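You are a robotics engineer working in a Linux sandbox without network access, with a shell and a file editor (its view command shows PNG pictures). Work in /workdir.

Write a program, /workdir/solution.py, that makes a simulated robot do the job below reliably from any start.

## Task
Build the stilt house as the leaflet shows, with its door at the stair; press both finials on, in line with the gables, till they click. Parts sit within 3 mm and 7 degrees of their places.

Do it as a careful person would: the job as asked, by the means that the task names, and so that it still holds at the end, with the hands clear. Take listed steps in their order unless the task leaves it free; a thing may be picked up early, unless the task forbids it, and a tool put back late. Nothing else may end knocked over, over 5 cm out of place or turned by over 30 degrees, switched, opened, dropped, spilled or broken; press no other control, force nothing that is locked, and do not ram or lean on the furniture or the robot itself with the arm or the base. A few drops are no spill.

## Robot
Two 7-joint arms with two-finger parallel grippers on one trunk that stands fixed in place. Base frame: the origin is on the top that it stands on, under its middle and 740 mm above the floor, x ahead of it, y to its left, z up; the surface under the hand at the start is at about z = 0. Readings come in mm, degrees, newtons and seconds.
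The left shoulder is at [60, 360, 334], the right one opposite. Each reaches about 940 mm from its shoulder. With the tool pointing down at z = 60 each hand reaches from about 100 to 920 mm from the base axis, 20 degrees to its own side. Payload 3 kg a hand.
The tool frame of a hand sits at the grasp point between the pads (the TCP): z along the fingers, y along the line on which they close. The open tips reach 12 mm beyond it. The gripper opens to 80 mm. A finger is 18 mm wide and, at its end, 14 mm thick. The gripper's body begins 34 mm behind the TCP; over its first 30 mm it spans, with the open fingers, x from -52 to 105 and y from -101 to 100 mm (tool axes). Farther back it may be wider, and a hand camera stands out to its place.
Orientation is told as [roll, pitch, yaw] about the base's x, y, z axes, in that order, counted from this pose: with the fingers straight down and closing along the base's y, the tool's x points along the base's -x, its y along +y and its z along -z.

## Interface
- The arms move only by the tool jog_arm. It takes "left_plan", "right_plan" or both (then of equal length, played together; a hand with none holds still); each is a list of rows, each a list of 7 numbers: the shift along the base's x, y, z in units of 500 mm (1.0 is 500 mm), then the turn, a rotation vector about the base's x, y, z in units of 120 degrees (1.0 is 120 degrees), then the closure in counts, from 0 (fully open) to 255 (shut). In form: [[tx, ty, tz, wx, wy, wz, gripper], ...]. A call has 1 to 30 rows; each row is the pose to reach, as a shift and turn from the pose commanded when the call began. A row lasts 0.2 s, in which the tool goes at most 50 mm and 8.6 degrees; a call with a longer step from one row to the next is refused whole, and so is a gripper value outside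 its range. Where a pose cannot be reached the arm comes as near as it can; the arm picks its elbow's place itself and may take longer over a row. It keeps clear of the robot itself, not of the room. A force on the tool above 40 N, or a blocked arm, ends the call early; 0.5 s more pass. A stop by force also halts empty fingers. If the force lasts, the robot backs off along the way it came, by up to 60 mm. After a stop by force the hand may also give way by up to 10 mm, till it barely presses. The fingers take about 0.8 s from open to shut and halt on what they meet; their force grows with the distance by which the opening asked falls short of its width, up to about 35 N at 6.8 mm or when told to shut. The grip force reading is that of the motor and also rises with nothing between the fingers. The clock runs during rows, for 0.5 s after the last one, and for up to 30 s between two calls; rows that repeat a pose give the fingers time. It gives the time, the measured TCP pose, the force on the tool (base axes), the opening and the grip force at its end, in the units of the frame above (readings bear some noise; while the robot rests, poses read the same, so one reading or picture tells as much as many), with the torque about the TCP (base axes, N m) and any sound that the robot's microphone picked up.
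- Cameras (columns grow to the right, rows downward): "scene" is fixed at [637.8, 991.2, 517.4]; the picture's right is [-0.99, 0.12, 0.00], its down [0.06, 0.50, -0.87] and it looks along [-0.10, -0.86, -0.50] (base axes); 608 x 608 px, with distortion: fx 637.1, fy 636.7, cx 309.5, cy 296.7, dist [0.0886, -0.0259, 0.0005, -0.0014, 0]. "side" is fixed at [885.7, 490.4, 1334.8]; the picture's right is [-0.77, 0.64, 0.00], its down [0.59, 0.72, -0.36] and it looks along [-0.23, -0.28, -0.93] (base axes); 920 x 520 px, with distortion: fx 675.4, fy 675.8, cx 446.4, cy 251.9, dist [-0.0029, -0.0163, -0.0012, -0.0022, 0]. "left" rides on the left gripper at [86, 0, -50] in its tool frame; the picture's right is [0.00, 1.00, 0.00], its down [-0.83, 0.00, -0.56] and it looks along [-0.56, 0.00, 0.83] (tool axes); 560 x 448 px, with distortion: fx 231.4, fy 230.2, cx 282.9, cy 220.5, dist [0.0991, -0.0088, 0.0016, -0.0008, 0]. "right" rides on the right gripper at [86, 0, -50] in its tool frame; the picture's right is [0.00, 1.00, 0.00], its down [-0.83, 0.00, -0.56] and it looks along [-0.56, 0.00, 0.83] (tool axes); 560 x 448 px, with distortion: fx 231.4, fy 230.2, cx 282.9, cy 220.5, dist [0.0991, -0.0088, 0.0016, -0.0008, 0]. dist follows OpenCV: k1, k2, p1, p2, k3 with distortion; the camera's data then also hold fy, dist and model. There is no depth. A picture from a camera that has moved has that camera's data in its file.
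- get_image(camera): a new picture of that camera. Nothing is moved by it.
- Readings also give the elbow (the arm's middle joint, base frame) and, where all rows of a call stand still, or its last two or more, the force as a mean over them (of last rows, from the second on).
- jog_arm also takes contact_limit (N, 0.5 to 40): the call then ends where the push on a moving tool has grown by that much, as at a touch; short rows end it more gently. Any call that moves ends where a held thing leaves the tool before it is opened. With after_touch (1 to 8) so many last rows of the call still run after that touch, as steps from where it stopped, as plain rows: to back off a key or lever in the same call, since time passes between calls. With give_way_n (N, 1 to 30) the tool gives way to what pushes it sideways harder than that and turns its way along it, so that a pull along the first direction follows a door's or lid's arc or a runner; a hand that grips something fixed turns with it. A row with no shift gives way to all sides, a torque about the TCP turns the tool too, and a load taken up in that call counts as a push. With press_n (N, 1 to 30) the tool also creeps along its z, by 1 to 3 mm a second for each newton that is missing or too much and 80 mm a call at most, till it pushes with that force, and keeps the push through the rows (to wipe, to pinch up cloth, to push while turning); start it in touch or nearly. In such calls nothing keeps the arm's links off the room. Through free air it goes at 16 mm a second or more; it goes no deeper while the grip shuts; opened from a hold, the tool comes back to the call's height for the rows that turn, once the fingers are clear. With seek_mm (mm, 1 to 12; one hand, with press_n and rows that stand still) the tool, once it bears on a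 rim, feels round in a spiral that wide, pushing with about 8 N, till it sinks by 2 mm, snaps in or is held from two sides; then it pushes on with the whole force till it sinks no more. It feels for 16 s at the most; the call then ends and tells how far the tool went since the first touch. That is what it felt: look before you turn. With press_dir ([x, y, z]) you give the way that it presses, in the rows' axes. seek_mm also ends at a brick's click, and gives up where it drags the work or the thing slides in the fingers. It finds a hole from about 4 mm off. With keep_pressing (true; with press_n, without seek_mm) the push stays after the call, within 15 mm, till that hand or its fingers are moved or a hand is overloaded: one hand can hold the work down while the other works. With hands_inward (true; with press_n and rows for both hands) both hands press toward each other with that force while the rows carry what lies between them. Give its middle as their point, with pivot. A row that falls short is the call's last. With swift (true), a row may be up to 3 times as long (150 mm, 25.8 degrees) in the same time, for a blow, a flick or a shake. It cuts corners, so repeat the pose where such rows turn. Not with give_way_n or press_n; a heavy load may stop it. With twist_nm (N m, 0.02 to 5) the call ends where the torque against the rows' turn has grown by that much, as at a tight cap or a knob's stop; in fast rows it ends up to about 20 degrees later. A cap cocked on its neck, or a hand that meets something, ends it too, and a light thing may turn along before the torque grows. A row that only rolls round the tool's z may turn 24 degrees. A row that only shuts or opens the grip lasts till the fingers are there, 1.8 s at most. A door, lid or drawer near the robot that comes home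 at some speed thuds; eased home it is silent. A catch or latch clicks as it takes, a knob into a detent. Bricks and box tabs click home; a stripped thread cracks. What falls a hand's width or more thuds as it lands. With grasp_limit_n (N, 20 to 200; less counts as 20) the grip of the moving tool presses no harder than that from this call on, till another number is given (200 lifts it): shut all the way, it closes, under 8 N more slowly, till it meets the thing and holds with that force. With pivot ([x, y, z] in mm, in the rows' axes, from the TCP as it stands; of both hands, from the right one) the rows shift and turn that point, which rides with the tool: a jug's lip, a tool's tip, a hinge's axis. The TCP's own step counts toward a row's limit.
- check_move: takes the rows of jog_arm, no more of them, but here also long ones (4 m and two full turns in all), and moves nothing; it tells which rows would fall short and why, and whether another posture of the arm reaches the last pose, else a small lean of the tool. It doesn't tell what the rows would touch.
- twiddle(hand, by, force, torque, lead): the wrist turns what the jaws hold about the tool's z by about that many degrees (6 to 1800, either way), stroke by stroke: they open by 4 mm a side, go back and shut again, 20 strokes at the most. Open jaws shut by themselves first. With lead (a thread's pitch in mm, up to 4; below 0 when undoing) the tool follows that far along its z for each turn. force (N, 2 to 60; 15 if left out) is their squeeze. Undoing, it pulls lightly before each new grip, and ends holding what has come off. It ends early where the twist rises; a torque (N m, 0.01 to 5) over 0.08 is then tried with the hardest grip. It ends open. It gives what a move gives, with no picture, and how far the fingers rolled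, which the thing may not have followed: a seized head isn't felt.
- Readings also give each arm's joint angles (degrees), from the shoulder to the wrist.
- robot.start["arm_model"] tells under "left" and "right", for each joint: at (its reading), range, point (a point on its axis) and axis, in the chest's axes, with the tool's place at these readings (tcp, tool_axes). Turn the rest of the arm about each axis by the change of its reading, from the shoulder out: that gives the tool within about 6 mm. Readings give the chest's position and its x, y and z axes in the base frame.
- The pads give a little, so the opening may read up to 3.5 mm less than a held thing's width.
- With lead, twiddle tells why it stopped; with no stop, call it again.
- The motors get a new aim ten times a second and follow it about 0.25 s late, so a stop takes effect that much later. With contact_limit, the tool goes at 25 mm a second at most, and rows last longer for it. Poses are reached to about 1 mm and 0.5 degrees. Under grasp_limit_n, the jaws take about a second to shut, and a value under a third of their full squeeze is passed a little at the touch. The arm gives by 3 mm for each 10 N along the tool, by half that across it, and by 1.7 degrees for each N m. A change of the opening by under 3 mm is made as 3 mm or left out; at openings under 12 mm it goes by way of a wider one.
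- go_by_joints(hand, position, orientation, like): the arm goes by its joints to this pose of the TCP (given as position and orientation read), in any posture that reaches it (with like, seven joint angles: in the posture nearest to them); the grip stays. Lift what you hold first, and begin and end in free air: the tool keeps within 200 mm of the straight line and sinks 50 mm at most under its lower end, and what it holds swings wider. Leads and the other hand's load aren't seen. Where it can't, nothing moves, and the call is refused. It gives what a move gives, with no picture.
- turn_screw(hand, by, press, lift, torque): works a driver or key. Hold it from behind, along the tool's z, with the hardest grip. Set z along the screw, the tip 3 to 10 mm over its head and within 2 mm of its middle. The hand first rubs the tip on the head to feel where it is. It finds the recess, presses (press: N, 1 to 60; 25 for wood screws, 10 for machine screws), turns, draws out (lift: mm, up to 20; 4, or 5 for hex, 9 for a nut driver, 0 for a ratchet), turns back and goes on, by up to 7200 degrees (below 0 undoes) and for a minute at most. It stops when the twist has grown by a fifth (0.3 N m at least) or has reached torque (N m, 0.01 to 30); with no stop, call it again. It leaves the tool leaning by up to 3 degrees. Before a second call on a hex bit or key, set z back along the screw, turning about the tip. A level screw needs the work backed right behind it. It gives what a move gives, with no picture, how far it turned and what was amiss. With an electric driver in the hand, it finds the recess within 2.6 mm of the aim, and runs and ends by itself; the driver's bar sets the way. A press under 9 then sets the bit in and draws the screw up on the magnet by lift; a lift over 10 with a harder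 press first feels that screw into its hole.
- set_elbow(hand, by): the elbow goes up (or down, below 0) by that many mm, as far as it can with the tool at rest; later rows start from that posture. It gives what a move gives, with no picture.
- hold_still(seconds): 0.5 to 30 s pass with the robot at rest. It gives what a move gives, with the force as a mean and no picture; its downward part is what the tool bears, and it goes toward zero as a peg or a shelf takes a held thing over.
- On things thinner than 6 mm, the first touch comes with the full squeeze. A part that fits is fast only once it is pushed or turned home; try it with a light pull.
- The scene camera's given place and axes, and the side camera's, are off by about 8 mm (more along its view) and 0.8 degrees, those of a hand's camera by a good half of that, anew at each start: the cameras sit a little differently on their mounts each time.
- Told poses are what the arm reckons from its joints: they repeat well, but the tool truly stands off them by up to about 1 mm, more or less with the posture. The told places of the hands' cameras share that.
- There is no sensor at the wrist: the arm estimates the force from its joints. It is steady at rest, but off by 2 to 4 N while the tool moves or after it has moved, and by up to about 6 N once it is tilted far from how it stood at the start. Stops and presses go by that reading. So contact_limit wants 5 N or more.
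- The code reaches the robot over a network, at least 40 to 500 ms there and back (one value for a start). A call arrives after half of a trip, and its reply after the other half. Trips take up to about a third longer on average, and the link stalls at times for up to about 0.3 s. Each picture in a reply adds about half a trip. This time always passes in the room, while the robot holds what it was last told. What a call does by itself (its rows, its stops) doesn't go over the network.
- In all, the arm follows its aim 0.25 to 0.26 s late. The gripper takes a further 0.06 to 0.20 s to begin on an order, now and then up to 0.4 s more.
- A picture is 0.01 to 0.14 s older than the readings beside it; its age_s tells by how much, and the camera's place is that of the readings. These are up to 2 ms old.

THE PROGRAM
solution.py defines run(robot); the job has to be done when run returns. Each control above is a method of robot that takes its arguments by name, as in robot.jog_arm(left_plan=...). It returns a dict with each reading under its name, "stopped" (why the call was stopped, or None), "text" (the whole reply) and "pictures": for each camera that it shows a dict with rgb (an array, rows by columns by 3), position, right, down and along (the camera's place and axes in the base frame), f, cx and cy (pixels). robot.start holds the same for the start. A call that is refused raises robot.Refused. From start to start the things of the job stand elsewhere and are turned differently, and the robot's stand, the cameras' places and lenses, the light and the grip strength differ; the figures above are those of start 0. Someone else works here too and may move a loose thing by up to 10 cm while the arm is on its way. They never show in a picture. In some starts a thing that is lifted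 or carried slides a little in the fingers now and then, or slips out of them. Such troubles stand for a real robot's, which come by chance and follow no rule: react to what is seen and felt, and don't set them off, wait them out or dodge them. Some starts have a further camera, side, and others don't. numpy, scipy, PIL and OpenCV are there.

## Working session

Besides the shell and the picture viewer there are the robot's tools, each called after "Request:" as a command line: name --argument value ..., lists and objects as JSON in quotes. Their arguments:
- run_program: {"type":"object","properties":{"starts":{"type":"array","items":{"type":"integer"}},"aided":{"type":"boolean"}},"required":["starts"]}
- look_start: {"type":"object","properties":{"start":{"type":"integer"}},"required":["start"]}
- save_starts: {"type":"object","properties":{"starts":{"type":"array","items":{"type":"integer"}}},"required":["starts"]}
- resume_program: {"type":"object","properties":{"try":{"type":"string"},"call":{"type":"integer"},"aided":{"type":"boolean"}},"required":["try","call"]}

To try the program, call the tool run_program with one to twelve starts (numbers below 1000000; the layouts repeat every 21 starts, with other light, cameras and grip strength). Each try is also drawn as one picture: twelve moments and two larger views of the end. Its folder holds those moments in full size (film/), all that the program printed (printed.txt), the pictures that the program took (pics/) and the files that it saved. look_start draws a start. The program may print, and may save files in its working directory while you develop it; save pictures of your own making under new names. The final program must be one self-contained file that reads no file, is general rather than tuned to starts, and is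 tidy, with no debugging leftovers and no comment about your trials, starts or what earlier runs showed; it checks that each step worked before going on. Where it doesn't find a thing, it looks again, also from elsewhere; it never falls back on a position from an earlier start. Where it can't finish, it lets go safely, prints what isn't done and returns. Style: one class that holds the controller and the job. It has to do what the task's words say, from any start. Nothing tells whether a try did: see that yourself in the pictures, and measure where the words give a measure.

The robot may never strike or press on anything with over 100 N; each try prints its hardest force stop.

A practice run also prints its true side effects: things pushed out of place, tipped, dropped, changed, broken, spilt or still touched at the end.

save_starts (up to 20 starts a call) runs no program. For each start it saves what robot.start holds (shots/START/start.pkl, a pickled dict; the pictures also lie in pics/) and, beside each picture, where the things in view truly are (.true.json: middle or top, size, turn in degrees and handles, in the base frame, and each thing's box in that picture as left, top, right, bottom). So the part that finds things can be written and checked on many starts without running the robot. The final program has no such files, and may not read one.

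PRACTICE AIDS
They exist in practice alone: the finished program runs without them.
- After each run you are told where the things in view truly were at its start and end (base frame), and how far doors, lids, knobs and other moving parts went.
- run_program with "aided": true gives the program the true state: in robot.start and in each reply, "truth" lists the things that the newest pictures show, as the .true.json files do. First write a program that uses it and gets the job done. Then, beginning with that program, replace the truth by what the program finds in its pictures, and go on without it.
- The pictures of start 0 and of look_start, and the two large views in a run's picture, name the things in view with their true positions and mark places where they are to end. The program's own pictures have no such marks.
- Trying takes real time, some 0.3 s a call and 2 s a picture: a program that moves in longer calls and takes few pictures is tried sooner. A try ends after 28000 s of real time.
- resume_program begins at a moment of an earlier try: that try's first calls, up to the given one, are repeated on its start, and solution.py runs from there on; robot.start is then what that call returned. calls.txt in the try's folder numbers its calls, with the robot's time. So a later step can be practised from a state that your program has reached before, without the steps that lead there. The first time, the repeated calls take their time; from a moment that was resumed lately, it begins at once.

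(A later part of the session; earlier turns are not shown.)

```bash
cd /workdir/dev; python - <<'EOF'
from ed import *
sub('p7','''        if not near and abs(arm.limits[6] - joints[6]).min() < 14:
''','''        if not near and (abs(arm.limits[6] - joints[6]).min() < 14 or abs(joints[2]) > 40 or abs(joints[4]) > 120):
''')
sub('p3','view=None, closure=0,','vain=[], view=None, closure=0,')
sub('p7','''        raise RuntimeError(f"the {arm.name} hand finds no way")''','''        arm.vain.append(goal.tool)
        raise RuntimeError(f"the {arm.name} hand finds no way")''')
sub('p8','''        """Costs for poses that grow with their lean and turn, and across the robot's middle."""
''','''        """Costs for poses that grow with lean and turn, across the robot's middle, and with each vain try."""
''')
sub('p8','''        return np.where((leans < most_lean)''','''        for vain in arm.vain:
            near = norm(tools[..., :2, 3] - vain[:2, 3], axis=-1) < 60
            costs += 30 * near * (norm((tools - vain)[..., :3, :3], axis=(-2, -1)) < 0.5)
        return np.where((leans < most_lean)''')
sub('p91','''            self.lift(plan.arm, plan.pick.rise)
            self.lose(thing, "is not felt''','''            plan.arm.vain.append(tool)
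            self.lift(plan.arm, plan.pick.rise)
            self.lose(thing, "is not felt''')
sub('p91','''        self.lift(arm, 30)
        raise''','''        arm.vain.append(arm.tool)
        self.lift(arm, 30)
        raise''')
EOF
./ff.sh 18 15 12 8| cut -c1-700
```

```text
8 34s 534s r27 p6 door r 0/0 c22 g8 v141/417; gabl l 0/0 c19 v115/211; jar l 20/20 c33 g7 v164/61; stai l 30/30 c79 g4 v269/59; fini l 40/50 c90 v169/79; fini l 0/0 c1; fini l 30/30 c89 v207/34 ASIDE; fini l 40/50 c94 g8 v169/58; fini l 0/0 c2
12 30s 553s r30 p5 door r 0/0 c28 g8 v140/392; gabl l 0/0 c18 v115/216; jar l 20/20 c31 g7 v164/103; stai l 20/20 c62 g5 v70/108; fini l 40/50 c91 v172/76; fini l 0/0 c0; fini l 10/10 c14 v249/48 ASIDE; fini l 20/70 c96 v212/0; fini l 0/0 c0
15 23s 487s r23 p4 wind l 10/10 c35 g8 v120/385; door r 0/0 c24 g8 v141/386; jar l 30/30 c68 g6 v142/70; stai l 20/20 c58 g5 v70/158; fini l 40/50 c91 g8 v169/83; fini l 0/0 c5; fini l 40/50 c92 v169/78; fini l 0/0 c2
18 30s 512s r24 p5 wind l 10/10 c35 g8 v121/378; door r 0/0 c24 g8 v145/388; jar l 20/20 c35 g7 v164/73; stai l 20/20 c63 g4 v49/138; fini l 20/70 c115 g5 v182/95; fini l 0/0 c5; fini l 30/30 c51 v228/0 ASIDE; fini l 20/70 c94 v213/89; fini l 0/0 c3
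```

```bash
cd /workdir/dev; python - <<'EOF'
from ed import *
method('p91','lower','''
    def lower(self, arm, goal, entry, feeling=False):
        """Lowers a held part into its place. Tells how far above it the part has stopped.

        If feeling, a part that bears on a rim is led round about until it sinks in.
        """
        tool = goal @ inv(arm.grasp)
        self.glide(arm, self.raised(tool, entry + 2), 5)
        self.glide(arm, self.raised(tool, -0.8), 1.5, contact_limit=8)
        if feeling and arm.tool[2, 3] - tool[2, 3] > 0.35 * entry:
            self.jog(arm, [arm.tool] * 3, press_n=6, seek_mm=3, press_dir=[0, 0, -1])
        return arm.tool[2, 3] - tool[2, 3]
''')
method('p91','insert','''
    def insert(self, arm, seat, twin):
        """Carries a held part over its seat and sets it in, feeling about if it does not go in."""
        thing = arm.load
        self.post_watcher(thing, self.way_in(thing, seat.base.pose @ seat.pose @ twin), seat.entry + 7)
        for attempt in range(5):
            self.measure_load(arm, self.both_views(arm), seat.base)
            goal = seat.base.pose @ seat.pose @ twin
            access = self.way_in(thing, goal)
            if attempt and self.lower(arm, goal, seat.entry, attempt > 1) < 0.35 * seat.entry:
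                self.release(arm, access)
                thing.pose = goal
                return
            self.glide(arm, self.raised(goal @ inv(arm.grasp), seat.entry + 7), 15)
        arm.vain.append(arm.tool)
        self.lift(arm, 30)
        raise RuntimeError(f"the {thing.kind} does not go in")
''')
method('p91','check_seat','''
    def check_seat(self, arm, thing):
        """Measures a part that was let go, and notes whether it sits in a seat."""
        anchor, pose = self.board.pose, thing.pose
        views = self.both_views(arm)
        thing.pose = self.board.pose @ inv(anchor) @ pose
        if thing.kind == "finial":
            self.measure_roof(views, thing)
        turn = 0 if thing.kind == "jar" else 3
        self.fit(views, [([thing], self.spread(1.5, (2, 2, turn)))], (4, 3, 2, 1.5, 1.5))
        self.settle(thing)
        if self.merit(thing, views) < self.LEAST_MERIT or not thing.seat:
            self.lose(thing, "is not seen in its seat")

    def measure_roof(self, views, finial):
        """Measures how far the roof, with its finials, has slid along its ridge."""
        roof, = self.of_kind("roof")
        group = [roof] + [each for each in self.of_kind("finial") if each.seat or each is finial]
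        self.fit(views, [(group, self.spread((3, 0.2, 0.2), 0.1, roof.pose))], (6, 4, 3, 2, 1.5))

    def roof_slip(self):
        """The shift by which the roof stands off its seat along its ridge."""
        roof, = self.of_kind("roof")
        home = roof.seat.base.pose @ roof.seat.pose
        return home[:3, 0] * (home[:3, 0] @ (roof.pose - home)[:3, 3])
''')
method('p91','sits','''
    def sits(self, thing, seat):
        """Whether a part sits in a seat. A loose finial may be turned anyhow, and the roof may slide."""
        seen = inv(seat.base.pose @ seat.pose) @ thing.pose
        loose = seat.kind == "finial" and not seat.clicked
        turn = min(abs(self.twist(twin, seen)) for twin in thing.shape.twins)
        off = (seen[:3, 3] - (0, 0, 2 * loose)) * (0.4 if seat.kind == "roof" else 1, 1, 1)
        return (norm(off) < 2.5 + loose and self.lean(seen) < 6 + 4 * loose
                and (turn < 6 or loose or seat.kind == "jar"))
''')
method('p91','press_on','''
    def press_on(self, finial, seat):
        """Takes a finial on its peg by its cross, turns it and presses it home.

        The hand also keeps the roof from sliding along its ridge, and draws it back if it has.
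        """
        cross = self.pose((0, 0, 25.5), (0, 0, 90)) @ self.TOOL_DOWN
        grasps = [Record(tool=twin @ cross, width=4, cost=0) for twin in finial.shape.twins]
        home = seat.base.pose @ seat.pose
        twin = min(finial.shape.twins, key=lambda each: abs(self.twist(finial.pose, home @ each)))
        plan = self.plan_move(finial, [home @ twin], grasps)
        if not plan:
            raise RuntimeError("no hand can turn the finial")
        arm = plan.arm
        self.approach(plan)
        self.post_watcher(finial, plan.pick, 0)
        self.check_seat(arm, finial)
        self.grip(finial, plan)
        slip = self.roof_slip()
        tool = self.moved(arm.tool, -slip, (0, 0, self.twist(finial.pose, seat.base.pose @ seat.pose @ twin)))
        self.glide(arm, tool, 1)
        for thing in [seat.base] + [each for each in self.of_kind("finial") if each.seat]:
            thing.pose = self.moved(thing.pose, -slip)
        self.clicked = seat.clicked
        for force in (8, 12, 16, 20, 25, 30, 30):
            if not self.clicked:
                self.jog(arm, [self.raised(tool, arm.tool[2, 3] - tool[2, 3])] * 8, press_n=force)
        seat.clicked = self.clicked
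        self.release(arm, plan.place)
        finial.pose = seat.base.pose @ seat.pose @ twin
        self.check_seat(arm, finial)
        if not seat.clicked:
            raise RuntimeError("the finial does not click")
''')
sub('p90','''            if merit > 0.2:
                self.things.append(found)''','''            if merit > 0.25:
                self.things.append(found)''')
sub('p90','''                if merit > self.LEAST_MERIT:
                    thing.pose = found.pose
''','''                if merit > 0.4:
                    thing.pose = self.raised(found.pose, max(0, -self.lowest(found)))
''')
sub('p90','''        """Measures things anew in views that show them; those that are not there go missing."""
        for thing in things:
            if sum(''','''        """Measures things anew in views that show them; those that are not there go missing.

        Parts that others have been built upon cannot have left their seats.
        """
        for thing in things:
            if thing.seat and not self.has_headroom(thing, thing.pose):
                continue
            if sum(''')
method('p92','build','''
    def centre_roof(self):
        """Draws the roof back by a finial if it stands off its seat."""
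        for seat in self.seats[:-3:-1] * 2:
            if norm(self.roof_slip()) > 1.5:
                self.work_on(seat)

    def build(self):
        self.take_stock()
        self.seats = self.make_seats()
        for _ in range(3):
            while seats := self.open_seats():
                self.work_on(seats[0])
            self.centre_roof()
            self.inspect()
            if not self.open_seats():
                return
        raise RuntimeError("parts keep leaving their seats")

    def clear_hands(self):
        """Sets down what a hand still holds, and takes both hands away."""
        for arm in self.arms.values():
            with contextlib.suppress(RuntimeError, self.robot.Refused):
                if arm.load and (plan := self.plan_aside(arm.load, arm.load.pose)):
                    self.put_down(plan)
        for arm in self.arms.values():
            with contextlib.suppress(RuntimeError, self.robot.Refused):
                self.back_off(arm)
                self.park(arm)

    def run(self):
        try:
            self.build()
        except (RuntimeError, self.robot.Refused) as trouble:
            left = ", ".join(seat.kind for seat in self.open_seats()) if self.seats else "all parts"
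            print(f"Not done, since {trouble}. Not in place: {left or 'nothing that is known of'}.")
        self.clear_hands()
''')
sub('p92','StiltHouseBuilder(robot).build()','StiltHouseBuilder(robot).run()')
sub('p92','        except RuntimeError as mishap:','        except (RuntimeError, self.robot.Refused) as mishap:')
sub('/workdir/dev/harness.py',"or B.build)(s)","or B.run)(s)")
sub('/workdir/dev/fake.py',"try: b.build()","try: b.build(); b.clear_hands()")
sub('/workdir/dev/fake.py',"b=B(NS(start=","b=B(NS(Refused=KeyError,start=")
EOF
cat >> logs.py <<'EOF'
wrap('measure_roof', lambda s, r, c, *a: print('  roof slip', s.of_kind('roof')[0].seat and s.roof_slip()))
wrap('jog', lambda s, r, c, arm, poses, **k: 'seek_mm' in k and print('  SEEK', (arm.tool - c)[:3, 3], s.robot.last['text'][:260].replace('\n', ' | ')), lambda s, arm, *a, **k: arm.tool)
wrap('hand_over', before=lambda s, p: print(f' [{s.robot.n}] hand over {p.first.arm.name} w{p.first.grasp.width:.0f} > w{p.second.grasp.width:.0f}'))
EOF
./ff.sh 2 | cut -c1-500; ./build.sh dev
```

```text
                   ~~~~~~~~~~^^^^^^^^^^^^^^^^^^^^^^^^^^^^^^^^^^^^
         ~~~~~~~^^
    if attempt and self.lower(arm, goal, seat.entry, attempt > 1) < 0.35 * seat.entry:
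    self.fill(seat)
    self.insert(plan.arm, seat, twin)
    self.work_on(seats[0])
    try: b.build(); b.clear_hands()
    ~~~~~~~~~^^^^^^
    ~~~~~~~~~~~^^^^^^^^^^^^^^^^^^^^^^
    ~~~~~~~~~~~~^^^^^^^^^^
  File "/tmp/sol_off.py", line 1890, in insert
  File "/tmp/sol_off.py", line 2083, in fill
  File "/tmp/sol_off.py", line 2099, in work_on
  File "/tmp/sol_off.py", line 2124, in build
  File "/workdir/dev/fake.py", line 65, in <module>
TypeError: faked.<locals>.l() takes 3 positional arguments but 4 were given
2 1s 33s r3 p0 stil r 0/0 c10; FAIL Traceback (most recent call last):
```

Request:
run_program --starts '[10,13,19,6,14,18,20,11]'

```text
start 10: the program ran to its end; ended at 706 s after 450 calls; force stops 0; side effects: none; picture: runs/020_start10/film.png
truly, at the start (base frame, mm): garden board middle [504.0, 81.0, 9.0], turned -6.0 degrees; stilt middle [542.0, -245.0, 42.0], turned 90.0 degrees; stilt middle [494.0, -245.0, 42.0], turned 90.0 degrees; stilt middle [446.0, -245.0, 42.0], turned 90.0 degrees; stilt middle [398.0, -245.0, 42.0], turned 90.0 degrees; house floor middle [618.0, 364.0, 18.0], turned -66.0 degrees; window wall middle [508.0, -110.0, 37.0], turned 90.0 degrees; door wall middle [563.0, -110.0, 37.0], turned 90.0 degrees; gable middle [453.0, -110.0, 58.0], turned 90.0 degrees; gable middle [398.0, -110.0, 58.0], turned 90.0 degrees; tiled stair middle [514.0, 526.0, 29.0], turned -100.0 degrees; model jar middle [304.0, 561.0, 17.0], turned 26.0 degrees; house roof middle [436.0, 314.0, 45.0], turned 90.0 degrees; crossed finial middle [250.0, 318.0, 8.0], turned 12.0 degrees; crossed finial middle [339.0, 406.0, 8.0], turned 176.0 degrees
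truly, at the end (base frame, mm): garden board middle [504.0, 81.0, 9.0], turned -6.0 degrees; stilt middle [465.0, 129.0, 41.0], turned 84.0 degrees; stilt middle [552.0, 120.0, 42.0], turned -96.0 degrees; stilt middle [460.0, 87.0, 42.0], turned 174.0 degrees; stilt middle [548.0, 78.0, 41.0], turned 174.0 degrees; house floor middle [507.0, 104.0, 84.0], turned -5.0 degrees; window wall middle [503.0, 68.0, 95.0], turned 175.0 degrees; door wall middle [510.0, 139.0, 95.0], turned 175.0 degrees; gable middle [565.0, 98.0, 116.0], turned 85.0 degrees; gable middle [447.0, 109.0, 116.0], turned 85.0 degrees; tiled stair middle [498.0, 28.0, 42.0], turned -6.0 degrees; model jar middle [544.0, 15.0, 30.0], turned -162.0 degrees; house roof middle [507.0, 104.0, 151.0], turned 175.0 degrees; crossed finial middle [450.0, 109.0, 205.0], turned 174.0 degrees; crossed finial middle [564.0, 98.0, 205.0], turned -5.0 degrees
Trying again: the finial is not where it was.
END clock 706 cpu 89 real 813 calls 450
MISHAPS [('finial', 1)] OPEN []

start 13: the program ran to its end; ended at 771 s after 439 calls; force stops 0; side effects: none; picture: runs/020_start13/film.png
truly, at the start (base frame, mm): garden board middle [511.0, 95.0, 9.0], turned 88.0 degrees; stilt middle [592.0, -245.0, 42.0], turned 90.0 degrees; stilt middle [544.0, -245.0, 42.0], turned 90.0 degrees; stilt middle [496.0, -245.0, 42.0], turned 90.0 degrees; stilt middle [448.0, -245.0, 42.0], turned 90.0 degrees; house floor middle [664.0, 320.0, 18.0], turned 142.0 degrees; window wall middle [558.0, -110.0, 37.0], turned 90.0 degrees; door wall middle [613.0, -110.0, 37.0], turned 90.0 degrees; gable middle [503.0, -110.0, 58.0], turned 90.0 degrees; gable middle [448.0, -110.0, 58.0],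 turned 90.0 degrees; tiled stair middle [691.0, 532.0, 29.0], turned 42.0 degrees; model jar middle [392.0, 469.0, 17.0], turned 106.0 degrees; house roof middle [472.0, 334.0, 45.0], turned -133.0 degrees; crossed finial middle [249.0, 334.0, 8.0], turned 151.0 degrees; crossed finial middle [447.0, 477.0, 8.0], turned 53.0 degrees; leaflet middle [237.0, 69.0, 133.0], turned 91.0 degrees
truly, at the end (base frame, mm): garden board middle [511.0, 95.0, 9.0], turned 88.0 degrees; stilt middle [465.0, 53.0, 42.0], turned -92.0 degrees; stilt middle [469.0, 141.0, 41.0], turned -92.0 degrees; stilt middle [507.0, 51.0, 42.0], turned 88.0 degrees; stilt middle [511.0, 139.0, 42.0], turned -92.0 degrees; house floor middle [488.0, 96.0, 84.0], turned 87.0 degrees; window wall middle [452.0, 97.0, 95.0], turned 87.0 degrees; door wall middle [523.0, 94.0, 95.0], turned 87.0 degrees; gable middle [485.0, 36.0, 116.0], turned -3.0 degrees; gable middle [490.0, 156.0, 116.0], turned 177.0 degrees; tiled stair middle [565.0, 93.0, 42.0], turned 88.0 degrees; model jar middle [575.0, 139.0, 30.0], turned -54.0 degrees; house roof middle [488.0, 96.0, 151.0], turned 87.0 degrees; crossed finial middle [490.0, 153.0, 205.0], turned 88.0 degrees; crossed finial middle [485.0, 39.0, 205.0], turned -93.0 degrees
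END clock 770 cpu 87 real 849 calls 439
MISHAPS [] OPEN []

start 19: the program ran to its end; ended at 425 s after 256 calls; force stops 0; side effects: none; picture: runs/020_start19/film.png
truly, at the start (base frame, mm): garden board middle [452.0, 136.0, 9.0], turned 11.0 degrees; stilt middle [492.0, -195.0, 42.0], turned 90.0 degrees; stilt middle [444.0, -195.0, 42.0], turned 90.0 degrees; stilt middle [396.0, -195.0, 42.0], turned 90.0 degrees; stilt middle [348.0, -195.0, 42.0], turned 90.0 degrees; house floor middle [513.0, 345.0, 18.0], turned 96.0 degrees; window wall middle [458.0, -60.0, 37.0], turned 90.0 degrees; door wall middle [513.0, -60.0, 37.0], turned 90.0 degrees; gable middle [403.0, -60.0, 58.0], turned 90.0 degrees; gable middle [348.0, -60.0, 58.0], turned 90.0 degrees; tiled stair middle [547.0, 595.0, 29.0], turned -131.0 degrees; model jar middle [167.0, 576.0, 17.0], turned -120.0 degrees; house roof middle [369.0, 382.0, 45.0], turned -102.0 degrees; crossed finial middle [499.0, 507.0, 8.0], turned -16.0 degrees; crossed finial middle [222.0, 344.0, 8.0], turned 18.0 degrees; leaflet middle [207.0, 48.0, 133.0], turned 92.0 degrees
truly, at the end (base frame, mm): garden board middle [453.0, 136.0, 9.0], turned 11.0 degrees; stilt middle [400.0, 172.0, 42.0], turned -79.0 degrees; stilt middle [487.0, 188.0, 42.0], turned -79.0 degrees; stilt middle [411.0, 128.0, 42.0], turned -169.0 degrees; stilt middle [496.0, 146.0, 42.0], turned -169.0 degrees; house floor middle [436.0, 148.0, 93.0], turned 168.0 degrees; window wall middle [444.0, 186.0, 97.0], turned 168.0 degrees; door wall middle [354.0, 75.0, 25.0], turned -139.0 degrees; gable middle [331.0, 61.0, 14.0], turned 9.0 degrees; gable middle [348.0, -60.0, 58.0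], turned 90.0 degrees; tiled stair middle [547.0, 595.0, 29.0], turned -131.0 degrees; model jar middle [167.0, 576.0, 17.0], turned -120.0 degrees; house roof middle [369.0, 382.0, 45.0], turned -102.0 degrees; crossed finial middle [499.0, 507.0, 8.0], turned -16.0 degrees; crossed finial middle [222.0, 344.0, 8.0], turned 18.0 degrees
Trying again: the gable is not seen in its seat.
Not done, since the gable is not found again. Not in place: gable, gable, jar, stair, roof, finial, finial.
END clock 425 cpu 63 real 478 calls 256
MISHAPS [('gable', 1)] OPEN ['gable', 'gable', 'jar', 'stair', 'roof', 'finial', 'finial']

start 6: the program ran to its end; ended at 939 s after 479 calls; force stops 0; side effects: none; picture: runs/020_start6/film.png
truly, at the start (base frame, mm): garden board middle [586.0, 79.0, 9.0], turned -169.0 degrees; stilt middle [592.0, -245.0, 42.0], turned 90.0 degrees; stilt middle [544.0, -245.0, 42.0], turned 90.0 degrees; stilt middle [496.0, -245.0, 42.0], turned 90.0 degrees; stilt middle [448.0, -245.0, 42.0], turned 90.0 degrees; house floor middle [684.0, 516.0, 18.0], turned -82.0 degrees; window wall middle [558.0, -110.0, 37.0], turned 90.0 degrees; door wall middle [613.0, -110.0, 37.0], turned 90.0 degrees; gable middle [503.0, -110.0, 58.0], turned 90.0 degrees; gable middle [448.0, -110.0, 58.0], turned 90.0 degrees; tiled stair middle [528.0, 481.0, 29.0], turned -158.0 degrees; model jar middle [514.0, 418.0, 17.0], turned 89.0 degrees; house roof middle [464.0, 290.0, 45.0], turned -177.0 degrees; crossed finial middle [422.0, 17.0, 8.0], turned -169.0 degrees; crossed finial middle [611.0, 390.0, 8.0], turned -107.0 degrees
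truly, at the end (base frame, mm): garden board middle [580.0, 78.0, 9.0], turned -168.0 degrees; stilt middle [633.0, 45.0, 41.0], turned -78.0 degrees; stilt middle [547.0, 26.0, 41.0], turned -78.0 degrees; stilt middle [624.0, 86.0, 42.0], turned -168.0 degrees; stilt middle [538.0, 68.0, 42.0], turned -168.0 degrees; house floor middle [586.0, 56.0, 84.0], turned 12.0 degrees; window wall middle [593.0, 21.0, 95.0], turned 12.0 degrees; door wall middle [579.0, 91.0, 95.0], turned 12.0 degrees; gable middle [644.0, 68.0, 116.0], turned 102.0 degrees; gable middle [528.0, 43.0, 116.0], turned 102.0 degrees; tiled stair middle [569.0, 131.0, 42.0], turned -167.0 degrees; model jar middle [522.0, 130.0, 30.0], turned 120.0 degrees; house roof middle [586.0, 56.0, 151.0], turned 12.0 degrees; crossed finial middle [531.0, 44.0, 205.0], turned -168.0 degrees; crossed finial middle [642.0, 68.0, 205.0], turned 12.0 degrees
Trying again: the roof does not go in.
Trying again: the board is not where it was.
END clock 939 cpu 88 real 1138 calls 479
MISHAPS [('roof', 1), ('finial', 1)] OPEN []

start 14: the program ran to its end; ended at 727 s after 450 calls; force stops 0; side effects: none; picture: runs/020_start14/film.png
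truly, at the start (base frame, mm): garden board middle [633.0, 83.0, 9.0], turned 3.0 degrees; stilt middle [592.0, -245.0, 42.0], turned 90.0 degrees; stilt middle [544.0, -245.0, 42.0], turned 90.0 degrees; stilt middle [496.0, -245.0, 42.0], turned 90.0 degrees; stilt middle [448.0, -245.0, 42.0], turned 90.0 degrees; house floor middle [630.0, 421.0, 18.0], turned 31.0 degrees; window wall middle [558.0, -110.0, 37.0], turned 90.0 degrees; door wall middle [613.0, -110.0, 37.0], turned 90.0 degrees; gable middle [503.0, -110.0, 58.0], turned 90.0 degrees; gable middle [448.0, -110.0, 58.0], turned 90.0 degrees; tiled stair middle [286.0, 453.0, 29.0], turned 15.0 degrees; model jar middle [632.0, 225.0, 17.0], turned -90.0 degrees; house roof middle [460.0, 315.0, 45.0], turned 87.0 degrees; crossed finial middle [486.0, 137.0, 8.0], turned 171.0 degrees; crossed finial middle [302.0, 376.0, 8.0], turned 39.0 degrees; leaflet middle [231.0, 73.0, 133.0], turned 100.0 degrees
truly, at the end (base frame, mm): garden board middle [630.0, 83.0, 9.0], turned 4.0 degrees; stilt middle [583.0, 124.0, 42.0], turned -86.0 degrees; stilt middle [671.0, 129.0, 41.0], turned -87.0 degrees; stilt middle [586.0, 82.0, 42.0], turned -176.0 degrees; stilt middle [674.0, 87.0, 42.0], turned -177.0 degrees; house floor middle [629.0, 105.0, 84.0], turned 3.0 degrees; window wall middle [627.0, 140.0, 95.0], turned -177.0 degrees; door wall middle [631.0, 69.0, 95.0], turned -177.0 degrees; gable middle [570.0, 101.0, 116.0], turned 93.0 degrees; gable middle [689.0, 109.0, 116.0], turned 93.0 degrees; tiled stair middle [633.0, 29.0, 42.0], turned 4.0 degrees; model jar middle [680.0, 24.0, 30.0], turned 112.0 degrees; house roof middle [630.0, 105.0, 151.0], turned 4.0 degrees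; crossed finial middle [573.0, 101.0, 205.0], turned -176.0 degrees; crossed finial middle [687.0, 108.0, 205.0], turned 4.0 degrees
Trying again: the gable has left the fingers.
END clock 727 cpu 80 real 833 calls 450
MISHAPS [('gable', 1)] OPEN []

start 18: the program ran to its end; ended at 978 s after 581 calls; force stops 0; side effects: none; picture: runs/020_start18/film.png
truly, at the start (base frame, mm): garden board middle [486.0, 65.0, 9.0], turned 3.0 degrees; stilt middle [592.0, -245.0, 42.0], turned 90.0 degrees; stilt middle [544.0, -245.0, 42.0], turned 90.0 degrees; stilt middle [496.0, -245.0, 42.0], turned 90.0 degrees; stilt middle [448.0, -245.0, 42.0], turned 90.0 degrees; house floor middle [541.0, 288.0, 18.0], turned -34.0 degrees; window wall middle [558.0, -110.0, 37.0], turned 90.0 degrees; door wall middle [613.0, -110.0, 37.0], turned 90.0 degrees; gable middle [503.0, -110.0, 58.0], turned 90.0 degrees; gable middle [448.0, -110.0, 58.0], turned 90.0 degrees; tiled stair middle [482.0, 536.0, 29.0], turned -102.0 degrees; model jar middle [407.0, 294.0, 17.0], turned 41.0 degrees; house roof middle [624.0, 500.0, 45.0], turned -65.0 degrees; crossed finial middle [337.0, 382.0, 8.0], turned -103.0 degrees; crossed finial middle [260.0, 453.0, 8.0], turned -148.0 degrees; leaflet middle [265.0, 39.0, 133.0], turned 91.0 degrees
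truly, at the end (base frame, mm): garden board middle [479.0, 69.0, 9.0], turned 3.0 degrees; stilt middle [522.0, 115.0, 42.0], turned 93.0 degrees; stilt middle [435.0, 69.0, 41.0], turned -177.0 degrees; stilt middle [524.0, 73.0, 41.0], turned -177.0 degrees; house floor middle [479.0, 92.0, 84.0], turned 3.0 degrees; window wall middle [480.0, 56.0, 95.0], turned 3.0 degrees; door wall middle [477.0, 127.0, 95.0], turned -177.0 degrees; gable middle [538.0, 95.0, 116.0], turned 93.0 degrees; gable middle [419.0, 89.0, 116.0], turned 93.0 degrees; tiled stair middle [482.0, 14.0, 44.0], turned 3.0 degrees; model jar middle [530.0, 10.0, 30.0], turned -114.0 degrees; house roof middle [479.0, 92.0, 151.0], turned 3.0 degrees; crossed finial middle [536.0, 94.0, 205.0], turned 3.0 degrees; crossed finial middle [422.0, 89.0, 205.0], turned 2.0 degrees
Trying again: the stair is not seen in its seat.
Trying again: the stair has slid too far in the fingers.
Trying again: the finial has slid too far in the fingers.
END clock 978 cpu 140 real 1180 calls 581
MISHAPS [('stair', 2), ('finial', 1)] OPEN []

start 20: the program ran to its end; ended at 774 s after 476 calls; force stops 0; side effects: none; picture: runs/020_start20/film.png
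truly, at the start (base frame, mm): garden board middle [557.0, 94.0, 9.0], turned 80.0 degrees; stilt middle [592.0, -245.0, 42.0], turned 90.0 degrees; stilt middle [544.0, -245.0, 42.0], turned 90.0 degrees; stilt middle [496.0, -245.0, 42.0], turned 90.0 degrees; stilt middle [448.0, -245.0, 42.0], turned 90.0 degrees; house floor middle [646.0, 300.0, 18.0], turned 27.0 degrees; window wall middle [558.0, -110.0, 37.0], turned 90.0 degrees; door wall middle [613.0, -110.0, 37.0], turned 90.0 degrees; gable middle [503.0, -110.0, 58.0], turned 90.0 degrees; gable middle [448.0, -110.0, 58.0], turned 90.0 degrees; tiled stair middle [671.0, 521.0, 29.0], turned -2.0 degrees; model jar middle [367.0, 478.0, 17.0], turned -84.0 degrees; house roof middle [469.0, 336.0, 45.0], turned 86.0 degrees; crossed finial middle [519.0, 512.0, 8.0], turned 58.0 degrees; crossed finial middle [633.0, 435.0, 8.0], turned -29.0 degrees; leaflet middle [242.0, 156.0, 133.0], turned 86.0 degrees
truly, at the end (base frame, mm): garden board middle [556.0, 94.0, 9.0], turned 80.0 degrees; stilt middle [505.0, 58.0, 41.0], turned 80.0 degrees; stilt middle [520.0, 145.0, 42.0], turned -99.0 degrees; stilt middle [547.0, 51.0, 42.0], turned -100.0 degrees; stilt middle [561.0, 138.0, 41.0], turned -100.0 degrees; house floor middle [533.0, 99.0, 84.0], turned -99.0 degrees; window wall middle [498.0, 104.0, 95.0], turned 81.0 degrees; door wall middle [568.0, 93.0, 95.0], turned 81.0 degrees; gable middle [524.0, 40.0, 116.0], turned -9.0 degrees; gable middle [543.0, 158.0, 116.0], turned 171.0 degrees; tiled stair middle [608.0, 86.0, 42.0], turned 80.0 degrees; model jar middle [625.0, 130.0, 30.0], turned 100.0 degrees; house roof middle [534.0, 100.0, 151.0], turned -99.0 degrees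; crossed finial middle [543.0, 157.0, 205.0], turned 81.0 degrees; crossed finial middle [525.0, 44.0, 205.0], turned 81.0 degrees; leaflet middle [242.0, 156.0, 133.0], turned 86.0 degrees
Trying again: the jar has left the fingers.
Trying again: the hands do not get together.
Trying again: the hands do not get together.
Trying again: the hands do not get together.
Trying again: the hands do not get together.
Trying again: the hands do not get together.
END clock 774 cpu 99 real 875 calls 476
MISHAPS [('jar', 6)] OPEN []

start 11: the program ran to its end; ended at 644 s after 395 calls; force stops 0; side effects: none; picture: runs/020_start11/film.png
truly, at the start (base frame, mm): garden board middle [476.0, 80.0, 9.0], turned 4.0 degrees; stilt middle [592.0, -245.0, 42.0], turned 90.0 degrees; stilt middle [544.0, -245.0, 42.0], turned 90.0 degrees; stilt middle [496.0, -245.0, 42.0], turned 90.0 degrees; stilt middle [448.0, -245.0, 42.0], turned 90.0 degrees; house floor middle [665.0, 295.0, 18.0], turned 105.0 degrees; window wall middle [558.0, -110.0, 37.0], turned 90.0 degrees; door wall middle [613.0, -110.0, 37.0], turned 90.0 degrees; gable middle [503.0, -110.0, 58.0], turned 90.0 degrees; gable middle [448.0, -110.0, 58.0], turned 90.0 degrees; tiled stair middle [327.0, 483.0, 29.0], turned -99.0 degrees; model jar middle [527.0, 483.0, 17.0], turned 164.0 degrees; house roof middle [464.0, 323.0, 45.0], turned 118.0 degrees; crossed finial middle [613.0, 546.0, 8.0], turned 166.0 degrees; crossed finial middle [498.0, 558.0, 8.0], turned 85.0 degrees; leaflet middle [260.0, 173.0, 133.0], turned 91.0 degrees
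truly, at the end (base frame, mm): garden board middle [477.0, 84.0, 9.0], turned 4.0 degrees; stilt middle [430.0, 125.0, 42.0], turned -86.0 degrees; stilt middle [518.0, 132.0, 42.0], turned 94.0 degrees; stilt middle [433.0, 83.0, 42.0], turned 4.0 degrees; stilt middle [521.0, 90.0, 42.0], turned -176.0 degrees; house floor middle [475.0, 107.0, 84.0], turned -175.0 degrees; window wall middle [472.0, 143.0, 95.0], turned -175.0 degrees; door wall middle [478.0, 72.0, 95.0], turned 4.0 degrees; gable middle [416.0, 103.0, 116.0], turned 95.0 degrees; gable middle [646.0, 75.0, 3.0], turned 23.0 degrees; tiled stair middle [500.0, -14.0, 26.0], turned -14.0 degrees; model jar middle [523.0, 37.0, 31.0], turned -88.0 degrees; house roof middle [464.0, 323.0, 45.0], turned 118.0 degrees; crossed finial middle [613.0, 546.0, 8.0], turned 166.0 degrees; crossed finial middle [498.0, 558.0, 8.0], turned 85.0 degrees; leaflet middle [260.0, 173.0, 133.0], turned 91.0 degrees
Trying again: the stair is not seen in its seat.
Trying again: the stair is not seen in its seat.
Trying again: the stair cannot be gripped.
Not done, since the stair is not found again. Not in place: stair, roof, finial, finial.
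END clock 644 cpu 89 real 685 calls 395
MISHAPS [('stair', 6)] OPEN ['stair', 'roof', 'finial', 'finial']
```

```bash
cd /workdir && ls && ls runs | tail -12 && wc -l src/*
```

```text
dev
pics
runs
shots
solution.py
src
start0
v
018_start3
018_start8
019_start10
019_start13
020_start10
020_start11
020_start13
020_start14
020_start18
020_start19
020_start20
020_start6
    63 src/p0_head.py
    74 src/p1_geometry.py
   244 src/p2_shapes.py
   124 src/p3_arm.py
    69 src/p4_motion.py
   231 src/p5_views.py
   208 src/p6_search.py
   214 src/p7_room.py
   321 src/p8_plan.py
   199 src/p90_stock.py
   227 src/p91_handle.py
   178 src/p92_job.py
  2152 total
```

```bash
cd /workdir && cat src/p90_stock* 
```

```text
    # ------------------------------------------------------------------ taking stock

    def look_from(self, arm, target, distance, heading, dip):
        """A view of a point from there, or None if the hand does not get there."""
        stance = self.stance(arm, self.view_pose(target, distance, heading, dip))
        roomy = stance and self.gap_to_things(stance, self.standing()) > 24
        return self.look(arm) if roomy and self.try_travel(arm, stance) else None

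    def look_over(self, hand):
        """Views from high up of a hand's side of the table."""
        views = [self.look_from(self.arms[hand], *outlook) for outlook in self.OUTLOOKS[hand]]
        return [view for view in views if view]

    def look_about(self, place, distance, dip, count):
        """Views of a place from some sides, by the nearer hand as far as it gets there."""
        views, taken = [], []
        for arm in sorted(self.arms.values(), key=lambda each: norm(each.points[0] - place)):
            if len(views) < count and not arm.load:
                self.keep_away(self.other(arm), place)
                side = np.sign(arm.points[0, 1])
                for heading in -side * np.array([0, 80, 160, -70, 120, 40, -35, 200]):
                    if len(views) < count and all(abs((heading - each + 180) % 360 - 180) > 35 for each in taken):
                        if view := self.look_from(arm, place, distance, heading, dip):
                            views.append(view)
                            taken.append(heading)
        return views

    def keep_away(self, arm, place):
        """Parks an arm that stands near a place."""
        balls = self.arm_balls(arm)
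        if (norm(balls[:, :2] - place[:2], axis=1) - balls[:, 3]).min() < 170:
            self.park(arm)

    def first_rests(self, kind):
        """How a part is laid out for the job."""
        heights = {"stilt": 6, "gable": 16, "window wall": 16, "door wall": 16, "finial": 8}
        return self.pose([(0, 0, heights.get(kind, 0))], (0, 90 * (kind == "finial"), 0))

    def fallen_rests(self, shape, count=2000):
        """Many ways in which a part may lie: on any side or aslant, on the table or on things."""
        hull = ConvexHull(shape.corners)
        slants = self.random.normal(size=(count, 3)) * self.random.choice((1e-3, 0.15, 0.6), (count, 1))
        downs = self.unit(hull.equations[self.some_faces(hull, count), :3] + slants)
        poses = self.pose(turn=self.unit(np.cross(downs, (0, 0, -1))) * np.degrees(np.arccos(-downs[:, 2:])))
        poses[:, 2, 3] = (self.random.choice((0, 0, 0, 0, 8, 17, 17, 17, 45, 74), count)
                          - (poses[:, 2, :3] @ shape.corners.T).min(axis=1))
        return poses

    def discover(self, kind, views):
        """Finds a thing as it is laid out; if the views do not show it, it is sought in more."""
        for more in (None, "left", "right"):
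            views = views + (self.look_over(more) if more else [])
            thing, merit = self.find(kind, views, self.first_rests(kind))
            if merit > (0.1 if kind == "board" else 0.25):
                self.things.append(thing)
                return thing
        raise RuntimeError(f"no {kind} is seen")

    def add_rack(self, kind):
        """Puts a rack under the row of parts that stand in it."""
        places = np.array([thing.pose[:2, 3] for thing in self.things if thing.kind in self.RACKS[kind]])
        x, y = np.linalg.svd(places - places.mean(axis=0))[2][0]
        pose = self.pose((*places.mean(axis=0), 0), (0, 0, np.degrees(np.arctan2(y, x))))
        self.things.append(self.make_thing(kind, pose))

    def calibrate(self, views, things, reaches):
        """Finds how both cameras sit on their mounts from things that many views share."""
        for view in views:
            view.play = 0.3
        groups = [([thing], self.on_level(4, 4)) for thing in things]
        self.fit(views, groups, reaches, eyes=list(self.arms.values()))

    def calibrate_roughly(self, views):
        """Turns each view so that it shows the board in its place, and calibrates from that."""
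        pose, aligned = self.board.pose, []
        for view in views:
            merit = self.search_about(self.board, [view], pose, self.spread(10, (0, 0, 2)),
                                      self.spread(5, 1))
            if merit > 0.45:
                camera = self.camera(view)
                view.offset = inv(camera) @ pose @ inv(self.board.pose) @ camera
                aligned.append(view)
            self.board.pose = pose
        self.calibrate(aligned, [self.board], (2, 3, 2, 2))

    def tell_walls_apart(self, views):
        """Swaps the two walls if the views suit that better."""
        walls = [thing for thing in self.things if thing.kind in ("window wall", "door wall")]
        merits = []
        for _ in range(2):
            walls[0].pose, walls[1].pose = walls[1].pose, walls[0].pose
            merits.append(sum(self.merit(wall, views) for wall in walls))
        if merits[0] > merits[1]:
            walls[0].pose, walls[1].pose = walls[1].pose, walls[0].pose

    def take_stock(self):
        """Finds the board, the leaflet and all parts, and calibrates both cameras on them."""
        sides = {hand: self.look_over(hand) for hand in ("right", "left")}
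        views = sides["right"] + sides["left"]
        self.board = self.discover("board", views)
        self.calibrate_roughly(views)
        self.discover("leaflet", views)
        for rack, kinds in self.RACKS.items():
            for kind in kinds:
                self.discover(kind, sides["right"])
            self.add_rack(rack)
        self.tell_walls_apart(sides["right"])
        for kind in ("roof", "floor", "jar", "finial", "finial", "stair"):
            self.discover(kind, sides["left"])
        for arm in self.arms.values():
            side = np.sign(arm.points[0, 1])
            near = (self.look_from(arm, self.middle(self.board), 240, -side * heading, dip)
                    for heading, dip in ((160, 75), (80, 55), (0, 70)))
            views += [view for view in near if view]
            self.park(arm)
        parts = [thing for thing in self.things if thing.kind != "leaflet"]
        self.calibrate(views, parts, (4, 3, 2, 1.5, 1.5))
        self.table = ConvexHull([self.middle(thing)[:2] for thing in parts]).equations

    # ------------------------------------------------------------------ finding a part again

    def best_place(self, thing, views, distance):
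        """Where the views best show a missing part: where it was, shifted, or fallen; with the merit."""
        near, same = (self.middle(thing), distance), self.changed(thing)
        merit = self.search_about(same, views, same.pose, self.spread(2, 3), self.spread(1.5, 2))
        found = [(same, merit)]
        rests = np.array([self.first_rests(thing.kind)[0], thing.pose])
        for level in (True, False):
            if max(merit for _, merit in found) < 0.6:
                found.append(self.find(thing.kind, views, rests, near, level))
            rests = self.fallen_rests(thing.shape)
        return max(found, key=lambda each: each[1])

    def seek(self, thing):
        """Looks for a missing part about its last place, in ever wider rings. Returns the close views."""
        place, views = np.append(self.middle(thing)[:2], 40), []
        for distance, dip, ring in ((270, 65, 200), (330, 48, 300), (420, 75, 900)):
            views += self.look_about(place, distance, dip, 3)
            found, merit = self.best_place(thing, views, ring) if views else (None, 0)
            if merit > 0.25:
                self.things.append(found)
                close = self.look_about(self.middle(found), 150 + thing.shape.radius, 60, 2)
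                self.things.pop()
                found, merit = self.best_place(found, close + views[-3:], 40)
                if merit > 0.4:
                    thing.pose = self.raised(found.pose, max(0, -self.lowest(found)))
                    return close + views
        raise RuntimeError(f"the {thing.kind} is not found again")

    def check_things(self, things, views):
        """Measures things anew in views that show them; those that are not there go missing.

        Parts that others have been built upon cannot have left their seats.
        """
        for thing in things:
            if thing.seat and not self.has_headroom(thing, thing.pose):
                continue
            if sum(self.visible_edges(view, thing, self.things)[3].sum() for view in views) > 60:
                seen = self.changed(thing)
                self.things = self.without(self.things, [thing])
                merit = self.search_about(seen, views, seen.pose, self.spread(1.5, 2), self.spread(1.5, 2))
                self.things.append(thing)
                shift, turn = self.difference(thing.pose, seen.pose)
                if merit < 0.2 or (merit > 0.4 and (norm(shift) > 2.5 or norm(turn) > 6)):
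                    self.miss(thing)

    def miss(self, thing):
        if self.holder(thing):
            self.holder(thing).load = None
            thing.pose = self.raised(thing.pose, -self.lowest(thing))
        self.things = self.without(self.things, [thing])
        self.missing.append(thing)
        thing.seat, thing.astray = None, True

    def find_missing(self):
        """Finds all missing parts again, and checks what lies round about them."""
        for arm in self.arms.values():
            if self.missing and not arm.load:
                self.back_off(arm)
        checked = []
        while self.missing:
            thing, start = self.missing[0], self.missing[0].pose
            views = self.seek(thing)
            if thing is self.board:
                for part in self.house()[1:]:
                    part.pose = thing.pose @ inv(start) @ part.pose
            self.things.append(self.missing.pop(0))
            self.settle(thing)
            checked.append(thing)
            near = [each for each in self.without(self.standing(), checked + self.missing) if each.kind not in self.FIXTURES
                    and norm(self.middle(each) - self.middle(thing)) < 120 + each.shape.radius]
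            self.check_things(near, views)
            checked += near

    def back_off(self, arm):
        """Takes a low hand straight up, if it is free to go."""
        way = self.leg(arm, [self.raised(arm.tool, max(0, 170 - arm.tool[2, 3]))], self.gap)
        if way:
            self.jog(arm, [stance.tool for stance in way[1:]])
```

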